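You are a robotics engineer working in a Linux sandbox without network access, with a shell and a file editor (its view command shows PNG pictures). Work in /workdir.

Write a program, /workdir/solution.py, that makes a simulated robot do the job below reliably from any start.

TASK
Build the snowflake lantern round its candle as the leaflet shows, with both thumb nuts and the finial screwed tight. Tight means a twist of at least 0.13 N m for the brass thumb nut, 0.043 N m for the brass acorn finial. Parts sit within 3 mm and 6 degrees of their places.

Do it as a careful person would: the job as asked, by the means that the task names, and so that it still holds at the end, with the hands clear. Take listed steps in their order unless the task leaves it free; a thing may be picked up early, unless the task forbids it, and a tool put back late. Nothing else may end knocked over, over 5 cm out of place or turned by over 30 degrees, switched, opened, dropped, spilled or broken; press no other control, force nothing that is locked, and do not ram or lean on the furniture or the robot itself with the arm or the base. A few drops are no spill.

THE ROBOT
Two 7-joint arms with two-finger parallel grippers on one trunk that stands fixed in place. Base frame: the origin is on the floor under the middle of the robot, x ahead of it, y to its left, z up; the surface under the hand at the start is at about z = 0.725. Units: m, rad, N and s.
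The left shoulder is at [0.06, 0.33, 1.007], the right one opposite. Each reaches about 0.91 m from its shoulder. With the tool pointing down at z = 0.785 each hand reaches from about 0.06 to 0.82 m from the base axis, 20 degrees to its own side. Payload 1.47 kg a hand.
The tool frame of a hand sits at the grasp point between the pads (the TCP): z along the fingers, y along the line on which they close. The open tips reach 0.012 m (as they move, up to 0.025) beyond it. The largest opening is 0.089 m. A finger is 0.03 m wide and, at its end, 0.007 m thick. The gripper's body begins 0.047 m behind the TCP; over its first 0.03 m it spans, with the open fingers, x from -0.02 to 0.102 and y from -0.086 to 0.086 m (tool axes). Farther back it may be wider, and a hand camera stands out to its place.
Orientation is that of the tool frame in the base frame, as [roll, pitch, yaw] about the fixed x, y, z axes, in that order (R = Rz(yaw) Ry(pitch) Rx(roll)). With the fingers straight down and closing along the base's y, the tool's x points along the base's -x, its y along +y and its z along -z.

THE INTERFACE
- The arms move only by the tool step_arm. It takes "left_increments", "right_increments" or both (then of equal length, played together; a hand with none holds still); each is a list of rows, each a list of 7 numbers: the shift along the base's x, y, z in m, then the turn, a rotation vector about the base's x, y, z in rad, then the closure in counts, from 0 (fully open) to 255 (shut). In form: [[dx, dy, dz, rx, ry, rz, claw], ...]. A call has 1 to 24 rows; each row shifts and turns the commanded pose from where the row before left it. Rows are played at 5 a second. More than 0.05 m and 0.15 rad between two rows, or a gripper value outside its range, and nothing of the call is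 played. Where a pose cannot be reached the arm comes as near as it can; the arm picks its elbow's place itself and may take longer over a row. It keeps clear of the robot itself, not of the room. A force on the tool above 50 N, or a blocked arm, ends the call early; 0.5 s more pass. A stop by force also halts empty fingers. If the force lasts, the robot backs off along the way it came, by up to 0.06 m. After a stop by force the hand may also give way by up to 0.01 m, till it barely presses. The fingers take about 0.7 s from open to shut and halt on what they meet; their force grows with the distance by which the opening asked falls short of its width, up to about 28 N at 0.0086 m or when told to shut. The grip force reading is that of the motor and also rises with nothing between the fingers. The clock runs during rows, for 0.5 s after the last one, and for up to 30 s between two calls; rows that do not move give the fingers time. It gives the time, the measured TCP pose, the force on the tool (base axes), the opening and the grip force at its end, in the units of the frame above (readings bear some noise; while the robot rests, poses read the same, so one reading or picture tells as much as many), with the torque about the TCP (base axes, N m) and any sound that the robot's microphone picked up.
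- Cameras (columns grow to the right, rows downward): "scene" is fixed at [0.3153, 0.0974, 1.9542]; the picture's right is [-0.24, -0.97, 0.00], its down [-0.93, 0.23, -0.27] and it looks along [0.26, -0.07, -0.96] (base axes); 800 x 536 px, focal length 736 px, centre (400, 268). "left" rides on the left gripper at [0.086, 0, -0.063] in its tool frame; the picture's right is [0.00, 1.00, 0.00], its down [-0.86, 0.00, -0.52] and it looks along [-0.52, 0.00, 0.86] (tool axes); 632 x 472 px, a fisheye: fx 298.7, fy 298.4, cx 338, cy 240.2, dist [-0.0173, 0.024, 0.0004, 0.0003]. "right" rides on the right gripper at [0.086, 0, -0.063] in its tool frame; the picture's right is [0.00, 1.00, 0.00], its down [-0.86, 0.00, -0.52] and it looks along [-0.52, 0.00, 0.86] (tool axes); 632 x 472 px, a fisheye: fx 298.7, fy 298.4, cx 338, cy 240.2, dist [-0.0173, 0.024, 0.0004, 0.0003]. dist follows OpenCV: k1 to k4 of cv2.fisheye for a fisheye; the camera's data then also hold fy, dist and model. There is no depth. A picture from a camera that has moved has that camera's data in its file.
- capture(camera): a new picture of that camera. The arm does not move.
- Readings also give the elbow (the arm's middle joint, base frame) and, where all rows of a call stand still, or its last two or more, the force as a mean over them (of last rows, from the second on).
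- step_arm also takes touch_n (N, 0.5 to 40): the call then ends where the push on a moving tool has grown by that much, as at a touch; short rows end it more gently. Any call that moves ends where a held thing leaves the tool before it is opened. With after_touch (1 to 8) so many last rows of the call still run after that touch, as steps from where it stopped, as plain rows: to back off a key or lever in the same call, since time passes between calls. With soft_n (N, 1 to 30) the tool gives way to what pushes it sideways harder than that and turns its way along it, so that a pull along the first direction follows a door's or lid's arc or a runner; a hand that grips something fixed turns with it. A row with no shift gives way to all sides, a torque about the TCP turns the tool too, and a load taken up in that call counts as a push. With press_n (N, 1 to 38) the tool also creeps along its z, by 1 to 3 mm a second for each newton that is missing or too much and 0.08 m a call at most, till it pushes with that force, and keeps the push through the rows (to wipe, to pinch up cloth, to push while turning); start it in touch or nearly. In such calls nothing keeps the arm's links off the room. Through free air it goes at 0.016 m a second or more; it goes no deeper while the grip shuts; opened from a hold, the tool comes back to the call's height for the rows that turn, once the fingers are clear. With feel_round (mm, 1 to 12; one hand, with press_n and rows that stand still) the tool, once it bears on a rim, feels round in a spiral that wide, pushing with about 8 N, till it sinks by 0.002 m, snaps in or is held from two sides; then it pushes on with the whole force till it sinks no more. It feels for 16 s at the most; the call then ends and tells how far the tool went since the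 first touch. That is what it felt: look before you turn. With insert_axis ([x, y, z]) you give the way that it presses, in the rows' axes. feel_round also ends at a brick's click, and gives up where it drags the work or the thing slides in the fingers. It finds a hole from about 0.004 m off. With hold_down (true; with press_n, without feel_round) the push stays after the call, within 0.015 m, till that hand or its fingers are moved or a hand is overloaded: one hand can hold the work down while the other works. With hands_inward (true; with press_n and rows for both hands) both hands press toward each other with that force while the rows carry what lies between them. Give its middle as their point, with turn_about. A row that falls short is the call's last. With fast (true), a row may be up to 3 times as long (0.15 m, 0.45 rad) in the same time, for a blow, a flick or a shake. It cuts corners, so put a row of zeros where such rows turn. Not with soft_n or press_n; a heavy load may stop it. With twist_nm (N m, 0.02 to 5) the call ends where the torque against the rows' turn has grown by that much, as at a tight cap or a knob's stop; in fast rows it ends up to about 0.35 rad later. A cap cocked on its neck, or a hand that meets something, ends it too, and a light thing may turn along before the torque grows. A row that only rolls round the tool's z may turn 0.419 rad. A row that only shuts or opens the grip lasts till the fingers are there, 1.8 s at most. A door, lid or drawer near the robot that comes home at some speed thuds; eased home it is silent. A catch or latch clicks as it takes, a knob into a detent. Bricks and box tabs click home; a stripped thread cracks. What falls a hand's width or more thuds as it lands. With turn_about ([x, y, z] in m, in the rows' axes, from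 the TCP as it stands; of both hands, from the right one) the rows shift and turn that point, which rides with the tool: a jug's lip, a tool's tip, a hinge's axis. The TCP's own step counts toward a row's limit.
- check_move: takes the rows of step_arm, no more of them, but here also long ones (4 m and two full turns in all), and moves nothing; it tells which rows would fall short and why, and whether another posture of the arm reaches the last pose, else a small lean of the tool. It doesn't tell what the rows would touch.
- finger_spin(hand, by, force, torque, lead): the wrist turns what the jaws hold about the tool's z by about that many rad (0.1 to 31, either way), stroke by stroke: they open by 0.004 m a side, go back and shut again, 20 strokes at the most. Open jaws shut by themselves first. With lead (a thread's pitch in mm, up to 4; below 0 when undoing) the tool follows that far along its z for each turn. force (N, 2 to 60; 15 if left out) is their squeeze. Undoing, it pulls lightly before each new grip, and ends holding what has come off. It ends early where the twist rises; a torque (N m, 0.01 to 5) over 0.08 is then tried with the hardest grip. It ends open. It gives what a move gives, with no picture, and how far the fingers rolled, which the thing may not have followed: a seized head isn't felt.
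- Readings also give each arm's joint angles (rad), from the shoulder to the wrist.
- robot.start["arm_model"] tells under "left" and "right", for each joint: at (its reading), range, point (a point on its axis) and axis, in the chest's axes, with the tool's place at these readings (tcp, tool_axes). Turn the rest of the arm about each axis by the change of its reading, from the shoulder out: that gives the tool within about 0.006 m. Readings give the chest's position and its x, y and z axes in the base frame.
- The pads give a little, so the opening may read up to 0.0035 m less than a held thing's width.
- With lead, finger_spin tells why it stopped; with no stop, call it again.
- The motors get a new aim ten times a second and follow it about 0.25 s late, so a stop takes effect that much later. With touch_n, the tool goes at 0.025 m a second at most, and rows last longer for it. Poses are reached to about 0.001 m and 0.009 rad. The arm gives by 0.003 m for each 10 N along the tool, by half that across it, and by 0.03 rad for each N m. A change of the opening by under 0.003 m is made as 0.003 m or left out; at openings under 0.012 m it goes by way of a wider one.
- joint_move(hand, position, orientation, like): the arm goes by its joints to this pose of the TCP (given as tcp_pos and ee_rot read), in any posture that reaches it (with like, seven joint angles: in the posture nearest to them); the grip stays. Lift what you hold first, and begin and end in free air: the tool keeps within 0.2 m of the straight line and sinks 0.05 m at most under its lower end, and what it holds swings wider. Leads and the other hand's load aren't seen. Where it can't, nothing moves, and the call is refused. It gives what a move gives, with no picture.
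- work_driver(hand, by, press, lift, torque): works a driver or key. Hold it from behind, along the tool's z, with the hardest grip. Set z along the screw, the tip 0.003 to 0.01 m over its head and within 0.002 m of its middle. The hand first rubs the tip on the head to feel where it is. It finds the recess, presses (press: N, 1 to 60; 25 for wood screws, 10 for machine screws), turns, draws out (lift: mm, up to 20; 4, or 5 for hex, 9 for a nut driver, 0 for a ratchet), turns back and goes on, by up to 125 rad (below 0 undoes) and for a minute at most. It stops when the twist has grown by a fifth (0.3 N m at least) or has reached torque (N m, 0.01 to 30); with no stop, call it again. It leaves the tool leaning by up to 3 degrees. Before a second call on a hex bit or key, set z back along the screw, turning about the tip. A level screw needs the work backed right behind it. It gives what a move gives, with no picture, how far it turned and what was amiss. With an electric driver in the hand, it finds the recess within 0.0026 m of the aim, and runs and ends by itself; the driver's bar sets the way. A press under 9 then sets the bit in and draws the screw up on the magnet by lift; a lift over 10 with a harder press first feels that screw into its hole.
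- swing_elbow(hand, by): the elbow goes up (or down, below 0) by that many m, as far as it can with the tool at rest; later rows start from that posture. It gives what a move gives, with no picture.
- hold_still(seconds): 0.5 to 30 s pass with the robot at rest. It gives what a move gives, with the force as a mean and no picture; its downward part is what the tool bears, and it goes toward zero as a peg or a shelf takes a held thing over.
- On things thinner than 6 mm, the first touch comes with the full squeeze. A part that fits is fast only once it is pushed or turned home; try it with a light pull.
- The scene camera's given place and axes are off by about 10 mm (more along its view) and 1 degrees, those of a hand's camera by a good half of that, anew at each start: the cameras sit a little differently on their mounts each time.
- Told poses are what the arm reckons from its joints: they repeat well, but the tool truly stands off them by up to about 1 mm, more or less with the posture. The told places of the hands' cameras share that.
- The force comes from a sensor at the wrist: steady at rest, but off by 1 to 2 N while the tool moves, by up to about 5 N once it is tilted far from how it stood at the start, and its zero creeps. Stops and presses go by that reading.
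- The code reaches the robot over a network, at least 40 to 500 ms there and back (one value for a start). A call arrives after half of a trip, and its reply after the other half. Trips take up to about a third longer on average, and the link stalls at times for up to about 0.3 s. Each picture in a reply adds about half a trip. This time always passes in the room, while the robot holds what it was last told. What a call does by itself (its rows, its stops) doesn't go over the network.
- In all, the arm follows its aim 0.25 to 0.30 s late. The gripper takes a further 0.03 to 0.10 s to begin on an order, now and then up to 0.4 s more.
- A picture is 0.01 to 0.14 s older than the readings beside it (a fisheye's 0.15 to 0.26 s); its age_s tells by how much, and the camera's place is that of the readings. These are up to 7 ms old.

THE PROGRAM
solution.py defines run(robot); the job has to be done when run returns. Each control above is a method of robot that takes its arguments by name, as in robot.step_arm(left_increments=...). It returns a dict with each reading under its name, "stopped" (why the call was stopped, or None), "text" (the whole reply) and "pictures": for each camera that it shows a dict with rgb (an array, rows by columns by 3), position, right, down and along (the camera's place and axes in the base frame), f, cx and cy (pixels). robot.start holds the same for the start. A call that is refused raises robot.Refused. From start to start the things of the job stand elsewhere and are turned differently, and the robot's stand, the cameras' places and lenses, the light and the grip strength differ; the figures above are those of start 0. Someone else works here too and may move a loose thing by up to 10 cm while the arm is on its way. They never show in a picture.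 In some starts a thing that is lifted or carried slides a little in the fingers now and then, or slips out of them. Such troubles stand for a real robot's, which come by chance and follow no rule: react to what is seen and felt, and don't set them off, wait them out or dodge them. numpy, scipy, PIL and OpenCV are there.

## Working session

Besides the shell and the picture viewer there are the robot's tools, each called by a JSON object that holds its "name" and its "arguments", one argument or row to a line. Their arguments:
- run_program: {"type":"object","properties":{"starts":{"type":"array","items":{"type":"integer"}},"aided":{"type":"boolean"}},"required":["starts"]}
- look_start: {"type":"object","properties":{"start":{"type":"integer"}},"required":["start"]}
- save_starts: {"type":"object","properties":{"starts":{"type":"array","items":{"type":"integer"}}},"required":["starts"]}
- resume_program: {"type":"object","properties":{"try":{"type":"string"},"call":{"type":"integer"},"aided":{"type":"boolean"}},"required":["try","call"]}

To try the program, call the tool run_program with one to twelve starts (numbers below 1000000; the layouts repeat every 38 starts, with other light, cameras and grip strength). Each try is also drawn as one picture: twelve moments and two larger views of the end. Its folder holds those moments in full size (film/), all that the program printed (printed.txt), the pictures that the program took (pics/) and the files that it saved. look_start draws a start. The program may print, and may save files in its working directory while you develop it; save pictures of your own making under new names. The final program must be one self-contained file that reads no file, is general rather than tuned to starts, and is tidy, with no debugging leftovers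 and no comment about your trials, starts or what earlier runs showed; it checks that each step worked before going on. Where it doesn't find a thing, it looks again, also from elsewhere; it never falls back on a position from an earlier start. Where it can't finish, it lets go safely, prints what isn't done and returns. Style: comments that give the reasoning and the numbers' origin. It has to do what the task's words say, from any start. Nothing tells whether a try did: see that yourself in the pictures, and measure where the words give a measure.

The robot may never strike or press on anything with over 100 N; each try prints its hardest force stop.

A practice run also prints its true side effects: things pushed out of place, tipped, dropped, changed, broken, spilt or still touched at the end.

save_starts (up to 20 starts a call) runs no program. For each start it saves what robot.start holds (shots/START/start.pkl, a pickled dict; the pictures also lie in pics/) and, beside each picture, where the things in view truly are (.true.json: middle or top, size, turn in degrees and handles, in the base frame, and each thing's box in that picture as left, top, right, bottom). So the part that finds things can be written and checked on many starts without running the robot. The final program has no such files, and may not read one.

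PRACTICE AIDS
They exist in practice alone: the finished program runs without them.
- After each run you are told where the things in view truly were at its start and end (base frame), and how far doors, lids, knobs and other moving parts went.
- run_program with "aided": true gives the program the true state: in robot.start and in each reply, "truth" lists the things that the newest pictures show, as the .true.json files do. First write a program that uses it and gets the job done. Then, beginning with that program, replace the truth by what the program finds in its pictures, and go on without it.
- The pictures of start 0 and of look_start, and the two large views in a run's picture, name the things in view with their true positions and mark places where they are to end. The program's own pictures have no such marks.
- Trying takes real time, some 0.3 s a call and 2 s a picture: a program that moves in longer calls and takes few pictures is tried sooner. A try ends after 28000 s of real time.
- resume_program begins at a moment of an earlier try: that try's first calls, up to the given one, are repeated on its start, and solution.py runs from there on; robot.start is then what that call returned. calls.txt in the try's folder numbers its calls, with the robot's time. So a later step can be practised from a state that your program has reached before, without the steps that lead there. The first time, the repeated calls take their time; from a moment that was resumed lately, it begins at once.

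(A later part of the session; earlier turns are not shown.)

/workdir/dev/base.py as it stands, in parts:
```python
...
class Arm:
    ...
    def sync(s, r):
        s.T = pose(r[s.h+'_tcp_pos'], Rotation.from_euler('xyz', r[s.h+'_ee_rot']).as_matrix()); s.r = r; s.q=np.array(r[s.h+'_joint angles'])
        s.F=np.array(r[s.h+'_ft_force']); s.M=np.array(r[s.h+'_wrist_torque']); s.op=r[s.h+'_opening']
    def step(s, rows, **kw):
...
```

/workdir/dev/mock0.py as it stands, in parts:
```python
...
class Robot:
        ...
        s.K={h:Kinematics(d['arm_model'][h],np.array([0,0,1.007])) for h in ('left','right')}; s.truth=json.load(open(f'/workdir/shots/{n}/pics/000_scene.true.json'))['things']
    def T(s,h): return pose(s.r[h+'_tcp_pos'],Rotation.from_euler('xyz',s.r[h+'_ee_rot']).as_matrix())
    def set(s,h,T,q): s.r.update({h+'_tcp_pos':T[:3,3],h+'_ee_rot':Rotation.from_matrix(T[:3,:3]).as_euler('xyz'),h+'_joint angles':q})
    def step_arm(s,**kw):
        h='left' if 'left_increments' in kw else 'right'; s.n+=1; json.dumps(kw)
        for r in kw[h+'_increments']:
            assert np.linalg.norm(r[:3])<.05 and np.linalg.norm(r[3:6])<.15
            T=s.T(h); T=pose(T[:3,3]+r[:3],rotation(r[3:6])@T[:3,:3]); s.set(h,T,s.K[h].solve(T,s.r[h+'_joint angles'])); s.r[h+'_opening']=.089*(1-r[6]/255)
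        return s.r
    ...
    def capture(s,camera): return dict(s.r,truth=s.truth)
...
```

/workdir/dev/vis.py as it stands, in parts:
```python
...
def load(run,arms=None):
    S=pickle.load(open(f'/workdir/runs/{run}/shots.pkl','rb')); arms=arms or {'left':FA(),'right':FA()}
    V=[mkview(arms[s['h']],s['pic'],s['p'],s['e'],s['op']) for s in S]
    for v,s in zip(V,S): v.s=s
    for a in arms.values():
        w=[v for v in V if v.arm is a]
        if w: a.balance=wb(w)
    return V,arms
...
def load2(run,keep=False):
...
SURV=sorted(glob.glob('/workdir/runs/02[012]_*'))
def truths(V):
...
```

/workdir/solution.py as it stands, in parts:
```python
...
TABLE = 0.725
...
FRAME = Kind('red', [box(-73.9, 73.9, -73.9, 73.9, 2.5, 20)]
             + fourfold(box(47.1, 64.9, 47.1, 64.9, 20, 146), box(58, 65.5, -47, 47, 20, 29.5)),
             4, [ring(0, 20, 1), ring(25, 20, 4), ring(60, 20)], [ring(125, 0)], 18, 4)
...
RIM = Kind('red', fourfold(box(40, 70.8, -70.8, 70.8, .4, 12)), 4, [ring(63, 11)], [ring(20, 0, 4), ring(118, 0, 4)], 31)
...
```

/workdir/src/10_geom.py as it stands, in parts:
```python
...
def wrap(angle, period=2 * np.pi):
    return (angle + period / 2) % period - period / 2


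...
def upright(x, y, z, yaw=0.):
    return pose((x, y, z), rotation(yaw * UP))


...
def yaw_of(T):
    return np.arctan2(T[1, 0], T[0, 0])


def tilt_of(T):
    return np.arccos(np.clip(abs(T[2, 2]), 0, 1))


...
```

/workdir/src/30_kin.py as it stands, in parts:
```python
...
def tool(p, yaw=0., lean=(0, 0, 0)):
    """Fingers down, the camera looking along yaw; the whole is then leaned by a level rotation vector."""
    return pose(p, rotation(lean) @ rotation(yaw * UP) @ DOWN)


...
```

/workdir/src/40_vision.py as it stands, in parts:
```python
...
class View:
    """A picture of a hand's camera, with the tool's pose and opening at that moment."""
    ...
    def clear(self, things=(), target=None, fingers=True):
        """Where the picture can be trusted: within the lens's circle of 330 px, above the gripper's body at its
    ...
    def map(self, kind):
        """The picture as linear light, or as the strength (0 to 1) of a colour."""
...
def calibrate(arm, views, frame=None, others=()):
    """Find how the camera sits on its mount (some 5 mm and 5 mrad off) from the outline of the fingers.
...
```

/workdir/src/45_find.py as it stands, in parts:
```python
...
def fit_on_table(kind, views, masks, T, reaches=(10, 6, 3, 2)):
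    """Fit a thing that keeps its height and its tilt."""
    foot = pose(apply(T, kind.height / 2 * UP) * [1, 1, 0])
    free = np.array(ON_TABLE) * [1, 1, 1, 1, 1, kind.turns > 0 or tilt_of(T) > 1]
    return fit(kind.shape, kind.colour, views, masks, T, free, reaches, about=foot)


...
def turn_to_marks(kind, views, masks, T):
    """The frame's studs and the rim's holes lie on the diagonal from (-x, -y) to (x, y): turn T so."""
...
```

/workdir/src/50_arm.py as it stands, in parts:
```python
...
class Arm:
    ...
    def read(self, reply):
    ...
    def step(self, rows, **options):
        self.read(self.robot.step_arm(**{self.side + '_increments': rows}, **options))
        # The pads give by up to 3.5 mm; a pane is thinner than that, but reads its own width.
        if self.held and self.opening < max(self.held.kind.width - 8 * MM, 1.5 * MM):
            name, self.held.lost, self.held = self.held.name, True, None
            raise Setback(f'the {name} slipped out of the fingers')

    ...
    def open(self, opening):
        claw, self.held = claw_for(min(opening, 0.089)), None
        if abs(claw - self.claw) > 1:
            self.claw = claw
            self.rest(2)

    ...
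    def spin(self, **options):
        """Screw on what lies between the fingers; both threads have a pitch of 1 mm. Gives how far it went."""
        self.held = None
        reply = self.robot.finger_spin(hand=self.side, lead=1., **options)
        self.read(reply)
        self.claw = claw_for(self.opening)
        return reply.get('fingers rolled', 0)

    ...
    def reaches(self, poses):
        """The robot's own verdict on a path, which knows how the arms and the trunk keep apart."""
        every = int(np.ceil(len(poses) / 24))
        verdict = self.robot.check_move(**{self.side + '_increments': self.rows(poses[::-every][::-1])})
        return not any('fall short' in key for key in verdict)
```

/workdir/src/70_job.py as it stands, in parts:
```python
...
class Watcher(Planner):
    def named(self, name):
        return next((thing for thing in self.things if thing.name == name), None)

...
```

```bash
cd /workdir; cat src/70_job.py; cat dev/hook.py dev/build.py
```

```text
# ---------------------------------------------------------------- seeing what is where

TABLE_TOP = (0.2, 1.05, -0.65, 0.65)   # the area that is searched
MOVED = 0.15                           # someone may move a thing by 0.1 m
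PARTS = (('frame', FRAME), ('leaflet', LEAFLET), ('rim', RIM), ('holder', HOLDER), ('roof', ROOF),
         ('candle', CANDLE), ('finial', FINIAL), ('nut', NUT), ('other nut', NUT))


def around(p, size=MOVED):
    return p[0] - size, p[0] + size, p[1] - size, p[1] + size


class Watcher(Planner):
    def named(self, name):
        return next((thing for thing in self.things if thing.name == name), None)

    def hiders(self, thing):
        """The things that may hide a thing. Its own panes don't: they are clear."""
        return [other for other in self.others(thing) if not (other.base is thing and other.kind in (PANE, RIM))]

    def visit(self, arm, stations):
        """Pictures from those of the (pose, opening) stations that the arm can get to."""
        self.use(arm)
        views = []
        for T, opening in stations:
            try:
                arm.open(opening)
                self.travel(arm, self.raised(arm, T, T[2, 3]))
                views.append(arm.look())
            except Setback as trouble:
                print('Left out a viewpoint:', trouble)
        return views

    def overview(self, again=0):
        """Three pictures by each hand from over the leaflet's height. They overlap, so that whatever one hides
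        another shows; each time again the viewpoints are others."""
        views = []
        for arm in self.arms:
            side, (x, y, turn) = np.sign(arm.kin.shoulder[1]), [(0, 0, 0), (-.1, .12, .7), (.05, -.08, -.5)][again % 3]
            own = self.visit(arm, [(tool((px + x, side * (py + y), 1.08), side * (yaw + turn)), opening)
                                   for px, py, yaw, opening in ((.5, .42, -1.57, .089), (.54, .1, -1.57, .06),
                                                                (.54, .02, 1.57, .089))])
            if own and arm.mount is MOUNT:
                arm.balance = white_balance(own)
                calibrate(arm, own)
            views += own
        return views

    def enter(self, name, kind, views, area):
        """Find a thing in some pictures and note its pose. True if it was found."""
        thing = self.named(name)
        others = self.hiders(thing) if thing else self.others()
        T = find(thing.kind if thing else kind, views, others, area, thing.lies if thing else kind is FINIAL)
        if T is None:
            return False
        if thing is None:
            thing = Thing(name, kind, T)
            self.things.append(thing)
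            if kind is HOLDER:
                self.things += [Thing('pane', PANE, T @ pose((0, y, SLOT_FLOOR)), thing) for y in SLOTS]
        T = nearest_turn(thing.kind, T, thing.T)
        if kind is RIM or kind is FRAME and not self.built(PANE):
            T = turn_to_marks(kind, views, [view.clear(others, thing) for view in views], T)
        thing.put(T)
        thing.lost = False
        return True

    def survey(self):
        """Find the frame and all loose things afresh, the big ones first so that they are not taken for small ones."""
        views = []
        wanted = [(name, kind) for name, kind in PARTS if not (self.named(name) and self.named(name).base)]
        for again in range(3):
            views += self.overview(again)
            for name, kind in wanted:
                if self.named(name) and kind.colour == 'brass':
                    self.named(name).lost = True
            wanted = [(name, kind) for name, kind in wanted if not self.enter(name, kind, views, TABLE_TOP)]
            self.frame = self.named('frame')
            if not wanted:
                return
        for name, _ in wanted:
            if self.named(name):
                self.named(name).lost = True
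        print('Not found:', ', '.join(name for name, _ in wanted))

    def learn_cameras(self):
        """Each hand looks at the frame from four sides, with its fingers at four openings."""
        for arm in self.arms[::-1]:
            poses = [self.facing(arm, self.frame.T[:3, 3] * [1, 1, 0] + 0.99 * UP, turn) for turn in (.6, 2.2, 3.9, 5.5)]
            views = self.visit(arm, [(shifted(T, -0.03 * T[:3, 0]), opening)
                                     for T, opening in zip(poses, (.02, .089, .05, .089))])
            views = [view for view in views if self.track(view, self.frame)]
            calibrate(arm, views, self.frame, self.hiders(self.frame))

    def track(self, view, thing):
        """Bring the pose of a thing on the table up to date from a picture. True if the picture shows it."""
        kind, masks = thing.kind, [view.clear(self.hiders(thing), thing)]
        if kind.turns:
            T, share = fit_on_table(kind, [view], masks, thing.T, (14, 8, 4, 2, 2))
            score = (share + likeness(kind, [view], masks, T)) / 2
        else:
            score, T = identify(kind, [view], masks, thing.middle * [1, 1, 0] + TABLE * UP, thing.lies)
        if score < .5:
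            return self.enter(thing.name, kind, [view], around(thing.middle))
        thing.put(turn_to_marks(kind, [view], masks, T) if kind is RIM else T)
        return True

    def notice(self, view, *but):
        """Look for the things that are in plain view no longer where they were, so as not to run into them."""
        for thing in self.others(*but):
            if thing.base is None and thing.kind is not LEAFLET and thing is not view.arm.held:
                clear = view.clear(self.hiders(thing), thing)
                shape = view.silhouette(thing.kind.shape, thing.T) > 0
                if (np.count_nonzero(clear & shape) > max(60, .7 * np.count_nonzero(shape))
                        and lookup(clear, view.project(thing.middle))
                        and likeness(thing.kind, [view], [clear], thing.T) < .15):
                    self.enter(thing.name, thing.kind, [view], around(thing.middle))

    def see(self, arm, thing, view=None):
        """Look at a thing on the table. Gives how far it is from where it was thought to be."""
        view, before = view or arm.look(), apply(thing.T, thing.kind.skin)
        if not self.track(view, thing):
            thing.lost = True
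            raise Setback(f'the {thing.name} is not where it was')
        self.notice(view, thing)
        return np.linalg.norm(apply(thing.T, thing.kind.skin) - before, axis=1).max()

    def see_in_hand(self, arm, view):
        """The pads keep a thing centred and square, but it may slide and swing between them."""
        thing = arm.held
        if thing.kind is PANE:   # it is seen edge on
            return
        about = pose(apply(thing.T, thing.kind.held_at * UP), arm.at[:3, :3])
        about[:3, 3] -= arm.at[:3, 1] * (arm.at[:3, 1] @ (about[:3, 3] - arm.at[:3, 3]))
        T, share = fit(thing.kind.shape, thing.kind.colour, [view], [view.clear(self.hiders(thing), thing)], thing.T,
                       [4 * MM, .5 * MM, 2 * MM, .01, .03, .01], (16, 10, 5, 3, 2), about)
        if share > .4:
            arm.hold(thing, T)


# ---------------------------------------------------------------- the job

# Twists to screw to: 1.7 and 2.5 times what counts as tight, since the wrist's reading scatters by 0.03 N m.
TWIST = {NUT: 0.22, FINIAL: 0.11}
# Where a part that misses its seat comes to rest, over that seat, and by how much it may miss, in mm.
LEDGE = {CANDLE: (7, 1.5), PANE: (150, 1), RIM: (24, 1.2), ROOF: (8.1, 1.4)}


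class Job(Watcher):
    def take(self, arm, thing, grip):
        """Take a thing by a planned grip. False if a look shows that the plan no longer fits."""
        target, hold = thing.base or thing, inv(thing.T) @ grip   # a pane is found by its holder
        self.use(arm)
        arm.open(opening_for(thing.kind))
        out = way_out(thing, grip)
        self.travel(arm, self.raised(arm, shifted(grip, out), grip[2, 3] + out[2] + 0.03))
        for near in (True, False):
            if self.see(arm, target) > 0.015:
                return False
            if near:
                arm.move(shifted(thing.T @ hold, out), 20 * MM)
        arm.settle(shifted(thing.T @ hold, out))
        if not arm.move(thing.T @ hold, 5 * MM, touch_n=4) and np.linalg.norm((arm.at - thing.T @ hold)[:3, 3]) > 2.5 * MM:
            raise Setback(f'the fingers met something on their way to the {thing.name}')
        arm.close()
        if not -4 * MM < arm.opening - thing.kind.width < 4 * MM or arm.opening < 1.5 * MM:
            thing.lost = thing.kind is not PANE
            raise Setback(f'the fingers did not close on the {thing.name} as they should')
        arm.hold(thing, arm.at @ gripped(thing, arm.at))
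        if thing.kind is not FRAME:
            arm.shift(out if thing.kind is PANE else 0.01 * UP + out / 2, 10 * MM)
        return True

    def let_go(self, arm, out):
        arm.open(arm.opening + 0.014)
        arm.shift(out, 20 * MM)

    def put_down(self, arm, put):
        """Set the held thing on the table, with the tool as in put."""
        thing, out = arm.held, -HOVER * put[:3, 2]
        self.travel(arm, shifted(put, out))
        view = arm.look()
        self.see_in_hand(arm, view)
        self.notice(view)
        T = put @ arm.grasp
        if self.gap(apply(T, thing.kind.skin), [thing]).min() < 0.01:
            raise Setback(f'the spot for the {thing.name} is no longer free')
        over = apply(T, thing.kind.shape.points)[:, 2].min() - TABLE
        if not arm.move(shifted(put, (7 * MM - over) * UP), 5 * MM, touch_n=4):
            raise Setback(f'the {thing.name} met something on its way down')
        if not arm.lower(0.016):
            raise Setback(f'the {thing.name} did not come to rest on the table')
        self.let_go(arm, out)
        spot, axis = thing.middle * [1, 1, 0] + TABLE * UP, thing.T[:3, 2]
        thing.put(upright(*spot, np.arctan2(axis[1], axis[0])) @ lying(thing.kind) if thing.lies
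                  else upright(*spot, yaw_of(thing.T)))

    def drag_frame(self):
        """Where the job can't be done as things stand, draw the frame nearer by one of its posts."""
        for _ in range(8):
            way = None if self.rehearse() else self.plan_drag()
            if not way:
                return
            arm, grip, shift, blockers, swept = way
            if blockers:
                arm, grip, put = self.relay(blockers[0], lambda: True, avoid=swept)
                if self.take(arm, blockers[0], grip):
                    self.put_down(arm, put)
            elif self.take(arm, self.frame, grip):
                arm.shift(2 * MM * UP)   # this takes most of its weight off the table
                if not arm.shift(shift, 5 * MM, touch_n=12):
                    raise Setback('the frame caught on something')
                arm.lower(5 * MM)
                self.let_go(arm, 0.08 * UP)
                self.frame.put(upright(*self.frame.T[:2, 3], TABLE, yaw_of(self.frame.T)))

    def fetch(self, thing):
        """Gives the arm that holds a thing so that it can go to its seat."""
        for _ in range(8):
            arm, grip, put = self.plan(thing)
            if self.take(arm, thing, grip):
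                if put is None:
                    return arm
                self.put_down(arm, put)
        raise Setback(f'the {thing.name} could not be taken')

    def aim(self, arm, seat):
        """The tool's pose, nearest to its present one, at which the held thing has a pose on the table."""
        T = max(tool_poses(arm.held.kind, seat, arm.grasp), key=lambda T: np.trace(T[:3, :3] @ arm.at[:3, :3].T))
        if not arm.held.kind.turns and tilt_of(T) < .035:   # less tilt than 2 degrees is not seen for sure
            T = tool(T[:3, 3], yaw_and_lean(T)[0])
            T = shifted(T, (seat - T @ arm.grasp)[:3, 3])
        return T

    def bring(self, arm):
        """Carry the held part over a seat, till a look shows the lantern where it was thought to be. Gives the seat."""
        thing = arm.held
        for _ in range(4):
            ways = self.seatings(arm, thing, arm.grasp)
            if not ways:
                break
            _, T, seat = ways[0]
            T = shifted(T, self.headroom(thing.kind, seat) * UP)
            if thing.kind is RIM:   # it would hide the frame, so that is looked at from a step aside
                self.travel(arm, self.raised(arm, shifted(T, 0.13 * unit((T @ arm.grasp - T)[:3, 3] * [1, 1, 0])), 0.98))
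            else:
                self.travel(arm, T)
            view = arm.look()
            self.see_in_hand(arm, view)
            if self.see(arm, self.frame, view) < 6 * MM:
                if thing.kind is RIM:
                    self.travel(arm, T)
                    self.see_in_hand(arm, arm.look())
                return seat
        raise Setback(f'the {thing.name} could not be brought over its seat')

    def height_over(self, arm, seat):
        return (arm.held.T - self.frame.T @ seat)[2, 3]

    def hover(self, arm, place, height):
        """Hold the part's foot exactly over a pose. False if it meets something on the way."""
        T = shifted(self.aim(arm, place), height * UP)
        if np.linalg.norm((T - arm.at)[:3, 3]) > 6 * MM and not arm.move(T, 5 * MM, touch_n=4):
            return False
        arm.settle(T, arm.grasp[:3, 3])
        return True

    def set_in(self, arm, seat):
        """Lower the candle, a pane, the rim or the roof into its seat. Only a part that has found its recess, grooves,
        studs or window gets down to the seat's height; one that lands higher is tried a little to the side."""
        thing = arm.held
        ledge, step = np.array(LEDGE[thing.kind]) * MM
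        offsets = [np.zeros(3)] + [r * step * heading(2 * np.pi * k / n) for r, n in ((1, 6), (2, 10)) for k in range(n)]
        if thing.kind is PANE:   # the grooves are wide; it is the pane's length that only just fits
            offsets = [np.array([k * sign * step, 0, 0]) for k in range(9) for sign in (1, -1)][1:]
        for offset in offsets:
            place = self.frame.T @ seat @ pose(offset)
            if self.hover(arm, place, ledge + 5 * MM):
                edge = 34 * MM if thing.kind is PANE else 9 * MM   # a pane passes the studs' tops and the posts'
                if not arm.lower(edge):
                    way = self.height_over(arm, seat) - 4 * MM
                    if way < 4 * MM or not arm.lower(way, 4 * MM, 8):
                        arm.lower(9 * MM)
                    if abs(self.height_over(arm, seat)) < 2.5 * MM:
                        return
            arm.shift((ledge + 6 * MM - min(ledge, self.height_over(arm, seat))) * UP, 5 * MM)
            self.see_in_hand(arm, arm.look())
        raise Setback(f'the {thing.name} does not go into its seat')

    def see_stud(self, view, kind, seat):
        """The seat as it lies under its stud, which is seen beside the part in the same picture."""
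        place = self.frame.T @ seat
        top = shifted(place, (self.headroom(kind, seat) - 12 * MM - 2 * MM * (kind is NUT)) * UP)
        T, share = fit(STUD, 'brass', [view], [view.clear([view.arm.held])], top, [2 * MM, 2 * MM, 0, 0, 0, 0], (8, 5, 3, 2))
        return (shifted(place, (T - top)[:3, 3]) if share > .4 else place), (top - place)[2, 3]

    def set_on_stud(self, arm, seat):
        """A nut or the finial has found its stud when it has dropped to the start of the thread."""
        thing = arm.held
        for _ in range(4):
            view = arm.look()
            self.see_in_hand(arm, view)
            place, stud = self.see_stud(view, thing.kind, seat)
            if self.hover(arm, place, stud + 3 * MM) and arm.lower(stud + 3 * MM):
                if self.height_over(arm, seat) > THREAD + 2.5 * MM:
                    arm.rest(5, press_n=5, feel_round=3)
                if self.height_over(arm, seat) < THREAD + 2.5 * MM:
                    return
            arm.shift((stud + 12 * MM - self.height_over(arm, seat)) * UP, 5 * MM)
        raise Setback(f'the {thing.name} does not find its stud')

    def screw(self, arm, thing):
        """Six turns make the thread; then the twist has to rise."""
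        rolled = 0
        for _ in range(6):
            rolled += arm.spin(by=31, torque=TWIST[thing.kind])
            if arm.stopped:
                break
        if 'torque asked' not in str(arm.stopped):
            raise Setback(f'the {thing.name} did not come tight: {arm.stopped}')

    def build_in(self, thing):
        arm = self.fetch(thing)
        seat = self.bring(arm)
        if thing.kind in TWIST:
            self.set_on_stud(arm, seat)
            self.screw(arm, thing)
        else:
            self.set_in(arm, seat)
        self.let_go(arm, (0.1 if thing.kind is CANDLE else 0.05) * UP)
        thing.put(self.frame.T @ seat, self.frame)
        if thing.kind is RIM:
            self.frame.kind = CAGE

    def work(self):
        for arm in sorted(self.arms, key=lambda arm: abs(arm.at[1, 3])):
            self.park(arm)
        self.survey()
        self.drag_frame()
        self.learn_cameras()
        while thing := self.next_part():
            self.build_in(thing)
        for arm in self.arms:
            self.park(arm)


def run(robot):
    Job(robot).work()
import pickle
SH=[]; TAG=['']
def _look(self):
    r=self.robot.capture(camera=self.side); pic=r['pictures'][self.side]
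    SH.append(dict(tag=TAG[0],h=self.side,pic={k:(cv2.imencode('.png',v)[1] if k=='rgb' else v) for k,v in pic.items()},at=self.at.copy(),op=self.opening,truth=r.get('truth'),mount=self.mount.copy(),balance=self.balance.copy()))
    with open('shots.pkl','ab') as f: pickle.dump(SH[-1],f)
    return View(pic,self)
Arm.look=_look
import glob,sys
# build.py [extra files...] : concatenates src/*.py and the extras into solution.py
s=''.join(open(f).read().rstrip('\n')+'\n\n\n' for f in sorted(glob.glob('/workdir/src/*.py')))
s+=''.join(open(f).read() for f in sys.argv[1:])
open('/workdir/solution.py','w').write(s.rstrip('\n')+'\n')
```

```bash
cd /workdir; cat > dev/trace.py <<'EOF'


# ======== DEV TRACE
import pickle, traceback, time, builtins
LOG=open('log.txt','w',buffering=1); NOW=[0.,0]; DEPTH=[0]; TRUTH=[None]; NLOOK=[0]
def log(*a): builtins.print(f'{NOW[0]:6.1f} c{NOW[1]:<4d}'+' '*DEPTH[0],*a,file=LOG)
def print(*a): log('PRINT',*a); builtins.print(*a)
def fmt(x):
    if isinstance(x,Thing): return x.name
    if isinstance(x,Arm): return x.side
    if isinstance(x,np.ndarray):
        if x.shape==(4,4): return '<%.4f %.4f %.4f y%.1f t%.1f>'%(*x[:3,3],np.degrees(yaw_of(x)),np.degrees(tilt_of(x)))
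        return str(np.round(x,4)) if x.size<8 else 'arr'
    if isinstance(x,(float,np.floating)): return '%.4f'%x
    if isinstance(x,(tuple,list)): return '('+','.join(map(fmt,x))+')' if len(x)<7 else f'[{len(x)}]'
    if isinstance(x,(View,Kind)): return '_'
    return str(x)[:60]
def traced(cls,name,after=None,before=True):
    f=getattr(cls,name)
    def g(self,*a,**k):
        if before: log(name,*map(fmt,a),*[f'{x}={fmt(v)}' for x,v in k.items()])
        DEPTH[0]+=1; t=time.process_time()
        try: r=f(self,*a,**k)
        finally: DEPTH[0]-=1
        t=time.process_time()-t
        if after: log('=',name,fmt(r),after(self,*a,**k),'cpu %.0f'%t if t>3 else '')
        return r
    setattr(cls,name,g)
def true_of(thing):
    if not TRUTH[0]: return ''
    key={'other nut':'nut','frame':'lantern','holder':'holder'}.get(thing.name,thing.name)
    best=None
    for t in TRUTH[0]:
        p=t.get('middle') or t.get('top')
        if p is None: continue
        d=np.linalg.norm((np.array(p)-thing.middle)[:2])
        if thing.name.split()[-1] in t['name'] and (best is None or d<best[0]): best=(d,t,p)
    if best is None: return 'notruth'
    d,t,p=best
    return 'err '+str(np.round((thing.middle-p)*1e3,1))+' yaw %.1f'%(np.degrees(wrap(yaw_of(thing.T)-np.radians(t.get('turn',t.get('turn_deg',0)) or 0),np.pi/2)))
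def _look(self):
    r=self.robot.capture(camera=self.side); pic=r['pictures'][self.side]; TRUTH[0]=r.get('truth')
    s=dict(tag=str(NOW[1]),h=self.side,pic={k:(cv2.imencode('.png',v)[1] if k=='rgb' else v) for k,v in pic.items()},at=self.at.copy(),op=self.opening,truth=r.get('truth'),mount=self.mount.copy(),balance=self.balance.copy(),
           things=[(t.name,t.T.copy(),t.base and t.base.name,t.lost,t is self.held) for t in JOB[0].things])
    with open('shots.pkl','ab') as f: pickle.dump(s,f)
    log('look',NLOOK[0],self.side,fmt(self.at)); NLOOK[0]+=1
    return View(pic,self)
Arm.look=_look
JOB=[None]
class Spy:
    def __init__(s,r): s.r=r; s.start=r.start; s.Refused=r.Refused
    def __getattr__(s,n):
        f=getattr(s.r,n)
        def g(**k):
            NOW[1]+=1
            r=f(**k)
            if 'time_s' in r: NOW[0]=r['time_s']
            if n=='finger_spin': log('SPIN',k,{x:v for x,v in r.items() if not x.startswith(('left','right','chest','text','pic','truth'))},r[k['hand']+'_tcp_pos'],r[k['hand']+'_wrist_torque'])
            elif n=='check_move':
                if any('fall short' in x for x in r): log('CHECK',r['text'][:300].replace('\n',' | '))
            elif n=='step_arm' and (r['stopped'] or 'feel_round' in k or 'sound' in str(r.keys())):
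                h='left' if 'left_increments' in k else 'right'
                log('STOP',str(r['stopped'])[:90],r[h+'_tcp_pos'],r[h+'_ft_force'],r[h+'_wrist_torque'],{x:v for x,v in r.items() if not x.startswith(('left','right','chest','text','pic','truth','stopped','time'))})
            elif n not in('step_arm','capture'): log(n,k)
            return r
        return g
for n in 'survey learn_cameras drag_frame build_in put_down let_go set_in set_on_stud screw park recover put_back give_up'.split():
    if hasattr(Job,n): traced(Job,n)
traced(Job,'take',lambda s,arm,t,g:'op %.4f'%arm.opening)
traced(Job,'bring',lambda s,arm:'')
traced(Job,'hover',lambda s,arm,*a:fmt(arm.at),False)
traced(Job,'see',lambda s,arm,t,*a:t.name+' '+fmt(t.T)+true_of(t),False)
traced(Job,'enter',lambda s,n,*a:n+(' '+fmt(s.named(n).T)+true_of(s.named(n)) if s.named(n) else ''),False)
traced(Job,'see_in_hand',lambda s,arm,v:'grasp '+str(np.round(arm.grasp[:3,3]*1e3,1))+' tilt %.1f '%np.degrees(tilt_of(arm.held.T))+true_of(arm.held),False)
traced(Job,'see_stud',lambda s,v,k,seat:'vs '+fmt(s.frame.T@seat),False)
traced(Arm,'lower',lambda a,*x,**k:fmt(x)+fmt(a.at)+str(a.force)+(' foot %.4f'%a.held.T[2,3] if a.held else ''),False)
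_run=run
_init=Job.__init__
def init(self,robot): JOB[0]=self; _init(self,robot)
Job.__init__=init
def run(robot):
    try: _run(Spy(robot)); log('END')
    except Exception: log(traceback.format_exc()); builtins.print('CRASH',traceback.format_exc()[-300:])
EOF
python dev/build.py dev/trace.py; python -c "import solution"; python - <<'EOF'
import json,glob
print(json.dumps(json.load(open(glob.glob('/workdir/shots/27/*scene.true.json')+glob.glob('/workdir/shots/27/pics/*scene.true.json') and (glob.glob('/workdir/shots/27/*scene.true.json')+glob.glob('/workdir/shots/27/pics/*scene.true.json'))[0])))[:2500])
EOF
cat dev/vis.py
```

```text
{"time_s": 0.0, "things": [{"name": "red lantern frame", "centre": [0.462, 0.001, 0.81], "size": [0.148, 0.148, 0.17], "yaw": -155.0, "tilt": 0, "foot_top_z": [0.725, 0.895], "box": [391, 292, 515, 429]}, {"name": "cream church candle", "centre": [0.648, -0.204, 0.772], "size": [0.05, 0.05, 0.095], "yaw": 117.0, "tilt": 0, "foot_top_z": [0.725, 0.82], "box": [473, 193, 507, 240]}, {"name": "snowflake pane", "centre": [0.574, 0.183, 0.793], "size": [0.103, 0.003, 0.124], "yaw": -90.0, "tilt": 2, "foot_top_z": [0.731, 0.855], "box": [289, 333, 352, 385]}, {"name": "snowflake pane", "centre": [0.622, 0.183, 0.793], "size": [0.103, 0.003, 0.124], "yaw": -90.0, "tilt": 2, "foot_top_z": [0.731, 0.855], "box": [274, 308, 337, 361]}, {"name": "snowflake pane", "centre": [0.666, 0.182, 0.793], "size": [0.103, 0.003, 0.124], "yaw": -90.0, "tilt": 2, "foot_top_z": [0.731, 0.855], "box": [262, 288, 324, 337]}, {"name": "snowflake pane", "centre": [0.714, 0.182, 0.793], "size": [0.103, 0.003, 0.124], "yaw": -90.0, "tilt": 2, "foot_top_z": [0.731, 0.855], "box": [248, 265, 310, 315]}, {"name": "red top rim", "centre": [0.707, -0.404, 0.731], "size": [0.142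, 0.142, 0.012], "yaw": 75.0, "tilt": 0, "foot_top_z": [0.725, 0.737], "box": [507, 112, 604, 195]}, {"name": "green lantern roof", "centre": [0.69, 0.341, 0.761], "size": [0.092, 0.092, 0.072], "yaw": -1.0, "tilt": 0, "foot_top_z": [0.725, 0.797], "box": [175, 326, 248, 398]}, {"name": "brass thumb nut", "centre": [0.708, -0.049, 0.732], "size": [0.021, 0.021, 0.014], "yaw": 71.0, "tilt": 0, "foot_top_z": [0.725, 0.739], "box": [392, 235, 404, 249]}, {"name": "brass thumb nut", "centre": [0.383, -0.138, 0.732], "size": [0.021, 0.021, 0.014], "yaw": 155.0, "tilt": 0, "foot_top_z": [0.725, 0.739], "box": [536, 357, 550, 371]}, {"name": "brass acorn finial", "centre": [0.424, 0.154, 0.737], "size": [0.023, 0.023, 0.038], "yaw": -165.0, "tilt": 85, "foot_top_z": [0.724, 0.75], "box": [377, 426, 399, 447]}]}
for f in ('10_geom','20_parts','30_kin','40_vision','45_find'): exec(open(f'/workdir/src/{f}.py').read())
import pickle,sys,time
from scipy.optimize import least_squares
class FA:
    def __init__(s): s.mount=MOUNT.copy(); s.balance=np.ones(3)
def mkview(arm,pic,p,e,op):
    arm.at=pose(p,Rotation.from_euler('xyz',e).as_matrix()); arm.opening=op; return View(pic,arm)
def wb(views):
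    c=np.concatenate([v.raw[60:300:4,150:520:4].reshape(-1,3) for v in views]).astype(float)
    c=c[(c.min(1)>90)&(c.max(1)<245)&(c.max(1)/c.min(1).clip(1)<1.3)]; return np.median(c.mean(1,keepdims=True)/c,0)
def load(run,arms=None):
    S=pickle.load(open(f'/workdir/runs/{run}/shots.pkl','rb')); arms=arms or {'left':FA(),'right':FA()}
    V=[mkview(arms[s['h']],s['pic'],s['p'],s['e'],s['op']) for s in S]
    for v,s in zip(V,S): v.s=s
    for a in arms.values():
        w=[v for v in V if v.arm is a]
        if w: a.balance=wb(w)
    return V,arms
def overlay(v,items,sc=2,all_edges=False,crop=None,gam=1):
    im=cv2.resize((255*(v.raw[...,::-1]/255.)**gam).astype('u1'),None,fx=sc,fy=sc,interpolation=cv2.INTER_CUBIC)
    for shape,T in items:
        eye=apply(inv(T),v.camera[:3,3])
        i=np.flatnonzero(shape.depth(eye,shape.points)>.998) if all_edges else shape.outline(eye)[0]
        for a,b in v.project(apply(T,shape.points[i])): cv2.circle(im,(int(round((a+.5)*sc-.5)),int(round((b+.5)*sc-.5))),1 if sc>2 else 0,(0,255,0),-1)
    if crop: im=im[int(crop[1]*sc):int(crop[3]*sc),int(crop[0]*sc):int(crop[2]*sc)]
    return im
def grid(ims,cols,name='a.jpg'):
    H=max(i.shape[0] for i in ims);W=max(i.shape[1] for i in ims)
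    ims=[cv2.copyMakeBorder(i,0,H-i.shape[0],0,W-i.shape[1],0) for i in ims]
    while len(ims)%cols: ims.append(ims[0]*0)
    cv2.imwrite('/workdir/view/'+name,np.vstack([np.hstack(ims[i:i+cols]) for i in range(0,len(ims),cols)]),[1,90])
def rect(v,T,o,ex,ey,xr,yr,ppm=20,gr=2,gam=.6):
    xs=np.arange(xr[0],xr[1],1/ppm); ys=np.arange(yr[1],yr[0],-1/ppm); X,Y=np.meshgrid(xs,ys)
    uv=v.project(apply(T,(np.array(o,float)+X[...,None]*ex+Y[...,None]*ey)*1e-3)).astype('f4')
    im=cv2.remap(v.raw[...,::-1].copy(),uv[...,0],uv[...,1],cv2.INTER_CUBIC); im=(255*(im/255.)**gam).astype('u1')
    for x in np.arange(np.ceil(xr[0]/gr)*gr,xr[1],gr):
        u=int(round((x-xr[0])*ppm)); cv2.putText(im,'%g'%x,(u-8,12),0,.35,(255,0,0),1)
        for y in np.arange(np.ceil(yr[0]/gr)*gr,yr[1],gr):
            w=int(round((yr[1]-y)*ppm)); cv2.circle(im,(u,w),1,(0,255,0),-1); cv2.putText(im,'%g'%y,(0,w+4),0,.35,(255,0,0),1)
    return im
X,Y,Z=np.eye(3)
from scipy.spatial import cKDTree
def geofit(f,G,sig,colour,views,T,spread,reaches=(14,8,5,3,2,2),spacing=.002,per_view=0.3):
    keys=list(G); G=dict(G); G0=dict(G); nk=len(keys); sig=np.array(sig,float); x=np.zeros(6); PV=[np.zeros(3) for v in views]
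    for it,reach in enumerate(reaches):
        sh=Shape(f(G),spacing); dP=np.array([(Shape(f({**G,k:G[k]+.01}),counts=sh.counts).points-sh.points)/.01 for k in keys]); tree=cKDTree(sh.points)
        ms=[v.edges(sh,colour,shifted(T@nudge(x),pv),reach) for v,pv in zip(views,PV)]; ii=[tree.query(m[0])[1] for m in ms]
        g1=np.array([G[k]-G0[k] for k in keys])
        def res(z): return np.concatenate([((v.project(apply(shifted(T@nudge(z[nk:nk+6]),z[nk+6+3*j:][:3]),m[0]+np.tensordot(z[:nk]*1e3-g1,dP[:,i],1)))-m[1])*m[2]).sum(1) for j,(v,m,i) in enumerate(zip(views,ms,ii))])
        z=settle(res,np.r_[g1*MM,x,np.concatenate(PV)],np.r_[sig*MM*(it>0),spread,np.full(3*len(views),per_view*MM)],max(.5,reach/2.5))
        G={k:G0[k]+z[j]*1e3 for j,k in enumerate(keys)}; x=z[nk:nk+6]; PV=list(z[nk+6:].reshape(-1,3))
    r=res(z); T=T@nudge(x); print(colour,{k:round(float(v),2) for k,v in G.items()},(T[:3,3]*1e3).round(1),round(np.degrees(yaw_of(T)),1),'med',np.median(abs(r)).round(2),len(r),sum(m[3] for m in ms),(np.array(PV)*1e3).round(1).tolist())
    return G,T,Shape(f(G),.001)
def load2(run,keep=False):
    if '/' not in run: run='/workdir/runs/'+run
    f=open(run+'/shots.pkl','rb'); V=[]; arms={'left':FA(),'right':FA()}
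    while True:
        try: s=pickle.load(f)
        except EOFError: break
        s['pic']['rgb']=cv2.imdecode(s['pic']['rgb'],1); a=arms[s['h']]; a.side=s['h']; a.at=s['at']; a.opening=s['op']; v=View(s['pic'],a); v.s=s; V.append(v)
        if keep: a.mount=s['mount']; a.balance=s['balance']
    if not keep:
        for a in arms.values():
            w=[v for v in V if v.arm is a]
            if w: a.balance=wb(w)
    return V,arms
def small(v,sc=.5,t=None):
    im=cv2.resize(v.raw[...,::-1],None,fx=sc,fy=sc,interpolation=cv2.INTER_AREA); cv2.putText(im,t or '',(5,15),0,.5,(0,255,255),1); return im
import glob
SURV=sorted(glob.glob('/workdir/runs/02[012]_*'))
def truths(V):
    T={}
    for v in V:
        for t in v.s['truth']: T[t['name'].split()[-1],tuple(np.round(t['centre'],2))]=t
    out=[]
    for (n,c),t in T.items():
        if not any(m==n and np.linalg.norm(np.subtract(u['centre'],t['centre']))<.01 for m,u in out): out.append((n,t))
    return out
```

```bash
cd /workdir; python - <<'EOF'
s=open('dev/trace.py').read()
s=s.replace("p=t.get('middle') or t.get('top')","p=t.get('centre')").replace("t.get('turn',t.get('turn_deg',0)) or 0","t.get('yaw',0)")
open('dev/trace.py','w').write(s)
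EOF
python dev/build.py dev/trace.py; python -c "import solution"; rm -f log.txt
```

```text
(no output)
```

{"name": "run_program", "arguments": {
  "starts": [27,3,5,9],
  "aided": true
}}

```text
start 27: the program ran to its end; ended at 51 s after 31 calls; force stops 0; side effects: none; picture: runs/023_start27/film.png
truly, at the start (base frame, m): red lantern frame middle [0.462, 0.001, 0.81], turned -155.0 degrees; cream church candle middle [0.648, -0.204, 0.772], turned 117.0 degrees; snowflake pane middle [0.574, 0.183, 0.793], turned -90.0 degrees; snowflake pane middle [0.622, 0.183, 0.793], turned -90.0 degrees; snowflake pane middle [0.666, 0.182, 0.793], turned -90.0 degrees; snowflake pane middle [0.714, 0.182, 0.793], turned -90.0 degrees; red top rim middle [0.707, -0.404, 0.731], turned 75.0 degrees; green lantern roof middle [0.69, 0.341, 0.761], turned -1.0 degrees; brass thumb nut middle [0.708, -0.049, 0.732], turned 71.0 degrees; brass thumb nut middle [0.383, -0.138, 0.732], turned 155.0 degrees; brass acorn finial middle [0.424, 0.154, 0.737], turned -165.0 degrees
truly, at the end (base frame, m): red lantern frame middle [0.462, 0.001, 0.81], turned -155.0 degrees; cream church candle middle [0.648, -0.204, 0.772], turned 117.0 degrees; snowflake pane middle [0.574, 0.183, 0.793], turned -90.0 degrees; snowflake pane middle [0.622, 0.183, 0.793], turned -90.0 degrees; snowflake pane middle [0.666, 0.182, 0.793], turned -90.0 degrees; snowflake pane middle [0.714, 0.182, 0.793], turned -90.0 degrees; red top rim middle [0.707, -0.404, 0.731], turned 75.0 degrees; green lantern roof middle [0.69, 0.341, 0.761], turned -1.0 degrees; brass thumb nut middle [0.708, -0.049, 0.732], turned 71.0 degrees; brass thumb nut middle [0.383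, -0.138, 0.732], turned 155.0 degrees; brass acorn finial middle [0.424, 0.154, 0.737], turned -165.0 degrees; pane holder middle [0.644, 0.182, 0.739], turned -90.0 degrees; snowflake lantern leaflet middle [0.885, -0.04, 0.858], turned -91.0 degrees
CRASH in enter
    T = turn_to_marks(kind, views, [view.clear(others, thing) for view in views], T)
  File "solution.py", line 699, in turn_to_marks
    seen += [mark] * lookup(clear, uv).all()
            ~~~~~~~^~~~~~~~~~~~~~~~~~~~~~~~~
TypeError: can't multiply sequence by non-int of type 'numpy.bool'

start 3: the program ran to its end; ended at 57 s after 33 calls; force stops 0; side effects: none; picture: runs/023_start3/film.png
truly, at the start (base frame, m): red lantern frame middle [0.523, 0.13, 0.81], turned -102.0 degrees; cream church candle middle [0.58, -0.011, 0.772], turned -1.0 degrees; snowflake pane middle [0.593, 0.332, 0.793], turned -90.0 degrees; snowflake pane middle [0.641, 0.332, 0.793], turned -90.0 degrees; snowflake pane middle [0.685, 0.332, 0.793], turned -90.0 degrees; snowflake pane middle [0.733, 0.332, 0.793], turned -90.0 degrees; red top rim middle [0.747, -0.23, 0.731], turned 45.0 degrees; green lantern roof middle [0.424, 0.494, 0.761], turned 77.0 degrees; brass thumb nut middle [0.476, -0.015, 0.732], turned 119.0 degrees; brass thumb nut middle [0.381, -0.1, 0.732], turned -92.0 degrees; brass acorn finial middle [0.706, 0.15, 0.737], turned -180.0 degrees; pane holder middle [0.663, 0.332, 0.739], turned -90.0 degrees
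truly, at the end (base frame, m): red lantern frame middle [0.523, 0.13, 0.81], turned -102.0 degrees; cream church candle middle [0.58, -0.011, 0.772], turned -1.0 degrees; snowflake pane middle [0.593, 0.332, 0.793], turned -90.0 degrees; snowflake pane middle [0.641, 0.332, 0.793], turned -90.0 degrees; snowflake pane middle [0.685, 0.332, 0.793], turned -90.0 degrees; snowflake pane middle [0.733, 0.332, 0.793], turned -90.0 degrees; red top rim middle [0.747, -0.23, 0.731], turned 45.0 degrees; green lantern roof middle [0.424, 0.494, 0.761], turned 77.0 degrees; brass thumb nut middle [0.476, -0.015, 0.732], turned 119.0 degrees; brass thumb nut middle [0.381, -0.1, 0.732], turned -92.0 degrees; brass acorn finial middle [0.706, 0.15, 0.737], turned -180.0 degrees
CRASH in enter
    T = turn_to_marks(kind, views, [view.clear(others, thing) for view in views], T)
  File "solution.py", line 699, in turn_to_marks
    seen += [mark] * lookup(clear, uv).all()
            ~~~~~~~^~~~~~~~~~~~~~~~~~~~~~~~~
TypeError: can't multiply sequence by non-int of type 'numpy.bool'

start 5: the program ran to its end; ended at 53 s after 33 calls; force stops 0; side effects: none; picture: runs/023_start5/film.png
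truly, at the start (base frame, m): red lantern frame middle [0.4, -0.134, 0.81], turned 15.0 degrees; cream church candle middle [0.588, -0.139, 0.772], turned 9.0 degrees; snowflake pane middle [0.582, 0.098, 0.793], turned -83.0 degrees; snowflake pane middle [0.629, 0.104, 0.793], turned -83.0 degrees; snowflake pane middle [0.673, 0.109, 0.793], turned -83.0 degrees; snowflake pane middle [0.72, 0.115, 0.793], turned -83.0 degrees; red top rim middle [0.639, -0.37, 0.731], turned 11.0 degrees; green lantern roof middle [0.806, 0.345, 0.761], turned 90.0 degrees; brass thumb nut middle [0.648, -0.007, 0.732], turned 149.0 degrees; brass thumb nut middle [0.563, -0.074, 0.732], turned -125.0 degrees; brass acorn finial middle [0.701, 0.312, 0.737], turned -62.0 degrees; pane holder middle [0.651, 0.107, 0.739], turned -83.0 degrees
truly, at the end (base frame, m): red lantern frame middle [0.4, -0.134, 0.81], turned 15.0 degrees; cream church candle middle [0.588, -0.139, 0.772], turned 9.0 degrees; snowflake pane middle [0.582, 0.098, 0.793], turned -83.0 degrees; snowflake pane middle [0.629, 0.104, 0.793], turned -83.0 degrees; snowflake pane middle [0.673, 0.109, 0.793], turned -83.0 degrees; snowflake pane middle [0.72, 0.115, 0.793], turned -83.0 degrees; red top rim middle [0.639, -0.37, 0.731], turned 11.0 degrees; green lantern roof middle [0.806, 0.345, 0.761], turned 90.0 degrees; brass thumb nut middle [0.648, -0.007, 0.732], turned 149.0 degrees; brass thumb nut middle [0.563, -0.074, 0.732], turned -125.0 degrees; brass acorn finial middle [0.701, 0.312, 0.737], turned -62.0 degrees; pane holder middle [0.651, 0.107, 0.739], turned -83.0 degrees; snowflake lantern leaflet middle [0.879, 0.05, 0.858], turned -90.0 degrees
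CRASH in enter
    T = turn_to_marks(kind, views, [view.clear(others, thing) for view in views], T)
  File "solution.py", line 699, in turn_to_marks
    seen += [mark] * lookup(clear, uv).all()
            ~~~~~~~^~~~~~~~~~~~~~~~~~~~~~~~~
TypeError: can't multiply sequence by non-int of type 'numpy.bool'

start 9: the program ran to its end; ended at 54 s after 33 calls; force stops 0; side effects: none; picture: runs/023_start9/film.png
truly, at the start (base frame, m): red lantern frame middle [0.597, -0.019, 0.81], turned -108.0 degrees; cream church candle middle [0.759, -0.008, 0.772], turned 36.0 degrees; snowflake pane middle [0.557, 0.176, 0.793], turned -97.0 degrees; snowflake pane middle [0.605, 0.17, 0.793], turned -97.0 degrees; snowflake pane middle [0.648, 0.165, 0.793], turned -97.0 degrees; snowflake pane middle [0.696, 0.159, 0.793], turned -97.0 degrees; red top rim middle [0.726, -0.305, 0.731], turned 103.0 degrees; green lantern roof middle [0.711, 0.455, 0.761], turned 164.0 degrees; brass thumb nut middle [0.69, -0.147, 0.732], turned -49.0 degrees; brass thumb nut middle [0.771, 0.134, 0.732], turned 178.0 degrees; brass acorn finial middle [0.616, 0.304, 0.737], turned 138.0 degrees; pane holder middle [0.627, 0.167, 0.739], turned -97.0 degrees
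truly, at the end (base frame, m): red lantern frame middle [0.597, -0.019, 0.81], turned -108.0 degrees; cream church candle middle [0.759, -0.008, 0.772], turned 36.0 degrees; snowflake pane middle [0.557, 0.176, 0.793], turned -97.0 degrees; snowflake pane middle [0.605, 0.17, 0.793], turned -97.0 degrees; snowflake pane middle [0.648, 0.165, 0.793], turned -97.0 degrees; snowflake pane middle [0.696, 0.159, 0.793], turned -97.0 degrees; red top rim middle [0.726, -0.305, 0.731], turned 103.0 degrees; green lantern roof middle [0.711, 0.455, 0.761], turned 164.0 degrees; brass thumb nut middle [0.69, -0.147, 0.732], turned -49.0 degrees; brass thumb nut middle [0.771, 0.134, 0.732], turned 178.0 degrees; brass acorn finial middle [0.616, 0.304, 0.737], turned 138.0 degrees; pane holder middle [0.627, 0.167, 0.739], turned -97.0 degrees
CRASH in enter
    T = turn_to_marks(kind, views, [view.clear(others, thing) for view in views], T)
  File "solution.py", line 699, in turn_to_marks
    seen += [mark] * lookup(clear, uv).all()
            ~~~~~~~^~~~~~~~~~~~~~~~~~~~~~~~~
TypeError: can't multiply sequence by non-int of type 'numpy.bool'
```

```bash
cd /workdir; sed -i 's/seen += \[mark\] \* lookup(clear, uv).all()/seen += [mark] if lookup(clear, uv).all() else []/' src/45_find.py; cat runs/023_start27/log.txt | head -30; cat > dev/t12.py <<'EOF'
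exec(open('/workdir/dev/vis.py').read())
for run in SURV+sorted(glob.glob('/workdir/runs/023*')):
    V,arms=load2(run); V=V[:6] if '023' in run else V
    for a in arms.values(): calibrate(a,[v for v in V if v.arm is a][:3])
    tr=dict(truths(V)); out=[]
    for n,kind in(('frame',FRAME),('rim',RIM)):
        t=tr[n]; T=upright(*t['centre'][:2],TABLE,np.radians(t['yaw']))
        W=[v for v in V if v.tool[2,3]>1.05]
        M=[v.clear() for v in W]
        T,_=fit_on_table(kind,W,M,T)
        out.append([n]+[round(np.degrees(wrap(yaw_of(turn_to_marks(kind,W,M,T@upright(0,0,0,k*np.pi/2)))-yaw_of(T),np.pi))) for k in(0,1)])
    print(run[-12:],len(W),out)
EOF
python dev/t12.py
```

```text
   0.0 c0    park right
   4.4 c2    park left
   7.0 c4    survey
   7.0 c4     park right
   9.4 c7     look 0 left <0.5004 0.4199 1.0803 y89.9 t0.3>
  14.4 c11    look 1 left <0.5394 0.1006 1.0800 y90.1 t0.2>
  22.3 c15    look 2 left <0.5399 0.0202 1.0802 y-89.9 t0.4>
  22.3 c15    park left
  24.1 c16     swing_elbow {'hand': 'left', 'by': 0.020202257288692405}
  33.0 c20    swing_elbow {'hand': 'right', 'by': 0.03160701219964279}
  37.8 c23    look 3 right <0.5006 -0.4204 1.0792 y-90.1 t0.1>
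  42.8 c27    look 4 right <0.5400 -0.0999 1.0804 y-90.0 t0.1>
  50.4 c31    look 5 right <0.5397 -0.0193 1.0804 y90.0 t0.2>
  50.4 c31   Traceback (most recent call last):
  File "solution.py", line 1639, in run
    try: _run(Spy(robot)); log('END')
         ~~~~^^^^^^^^^^^^
  File "solution.py", line 1555, in run
    Job(robot).work()
    ~~~~~~~~~~~~~~~^^
  File "solution.py", line 1545, in work
    self.survey()
    ~~~~~~~~~~~^^
  File "solution.py", line 1580, in g
    try: r=f(self,*a,**k)
           ~^^^^^^^^^^^^^
  File "solution.py", line 1284, in survey
    wanted = [(name, kind) for name, kind in wanted if not self.enter(name, kind, views, TABLE_TOP)]
                                                           ~~~~~~~~~~^^^^^^^^^^^^^^^^^^^^^^^^^^^^^^
  File "solution.py", line 1580, in g
s/020_start0 8 [['frame', 0, 0], ['rim', 0, 0]]
s/021_start2 8 [['frame', 0, 0], ['rim', 0, 0]]
/022_start41 8 [['frame', 0, 0], ['rim', 0, 0]]
/022_start43 8 [['frame', 0, 0], ['rim', 0, 0]]
/022_start47 8 [['frame', 0, 0], ['rim', 0, 0]]
/022_start50 8 [['frame', 0, 0], ['rim', 0, 0]]
/022_start51 8 [['frame', 0, 0], ['rim', 0, 0]]
/022_start53 8 [['frame', 0, 0], ['rim', 0, 0]]
/022_start56 8 [['frame', 0, 0], ['rim', 0, 0]]
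/022_start59 8 [['frame', 0, 0], ['rim', 0, 0]]
/022_start64 8 [['frame', 0, 0], ['rim', 0, 0]]
/022_start67 8 [['frame', 0, 0], ['rim', 0, 0]]Traceback (most recent call last):
  File "/workdir/dev/t12.py", line 4, in <module>
    for a in arms.values(): calibrate(a,[v for v in V if v.arm is a][:3])
                            ~~~~~~~~~^^^^^^^^^^^^^^^^^^^^^^^^^^^^^^^^^^^^
  File "<string>", line 207, in calibrate
  File "<string>", line 148, in settle
  File "<string>", line 203, in residuals
ValueError: need at least one array to concatenate
```

```bash
cd /workdir; python dev/build.py dev/trace.py; cat > dev/lg.sh <<'EOF'
#!/bin/bash
# lg.sh RUNGLOB [tail lines]
for d in /workdir/runs/$1*; do echo "== $d"; grep -v -E 'swing_elbow|  park |^  File|^    +[~^]|r=f\(self' $d/log.txt | cut -c1-230 | tail -n ${2:-40}; done
EOF
chmod +x dev/lg.sh
```

```text
(no output)
```

{"name": "run_program", "arguments": {
  "starts": [27],
  "aided": true
}}

```text
start 27: the program ran to its end; ended at 1098 s after 394 calls; force stops 0; side effects: none; picture: runs/024_start27/film.png
truly, at the start (base frame, m): red lantern frame middle [0.462, 0.001, 0.81], turned -155.0 degrees; cream church candle middle [0.648, -0.204, 0.772], turned 117.0 degrees; snowflake pane middle [0.574, 0.183, 0.793], turned -90.0 degrees; snowflake pane middle [0.622, 0.183, 0.793], turned -90.0 degrees; snowflake pane middle [0.666, 0.182, 0.793], turned -90.0 degrees; snowflake pane middle [0.714, 0.182, 0.793], turned -90.0 degrees; red top rim middle [0.707, -0.404, 0.731], turned 75.0 degrees; green lantern roof middle [0.69, 0.341, 0.761], turned -1.0 degrees; brass thumb nut middle [0.708, -0.049, 0.732], turned 71.0 degrees; brass thumb nut middle [0.383, -0.138, 0.732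], turned 155.0 degrees; brass acorn finial middle [0.424, 0.154, 0.737], turned -165.0 degrees
truly, at the end (base frame, m): red lantern frame middle [0.462, 0.003, 0.81], turned -155.0 degrees; cream church candle middle [0.462, 0.004, 0.785], turned -140.0 degrees; snowflake pane middle [0.439, 0.054, 0.807], turned 25.0 degrees; snowflake pane middle [0.412, -0.02, 0.807], turned -65.0 degrees; red top rim middle [0.461, 0.004, 0.877], turned 25.0 degrees; green lantern roof middle [0.461, 0.004, 0.911], turned -65.0 degrees; brass thumb nut middle [0.489, 0.078, 0.89], turned -161.0 degrees; brass thumb nut middle [0.435, -0.071, 0.89], turned -9.0 degrees; brass acorn finial middle [0.461, 0.004, 0.955], turned -167.0 degrees
```

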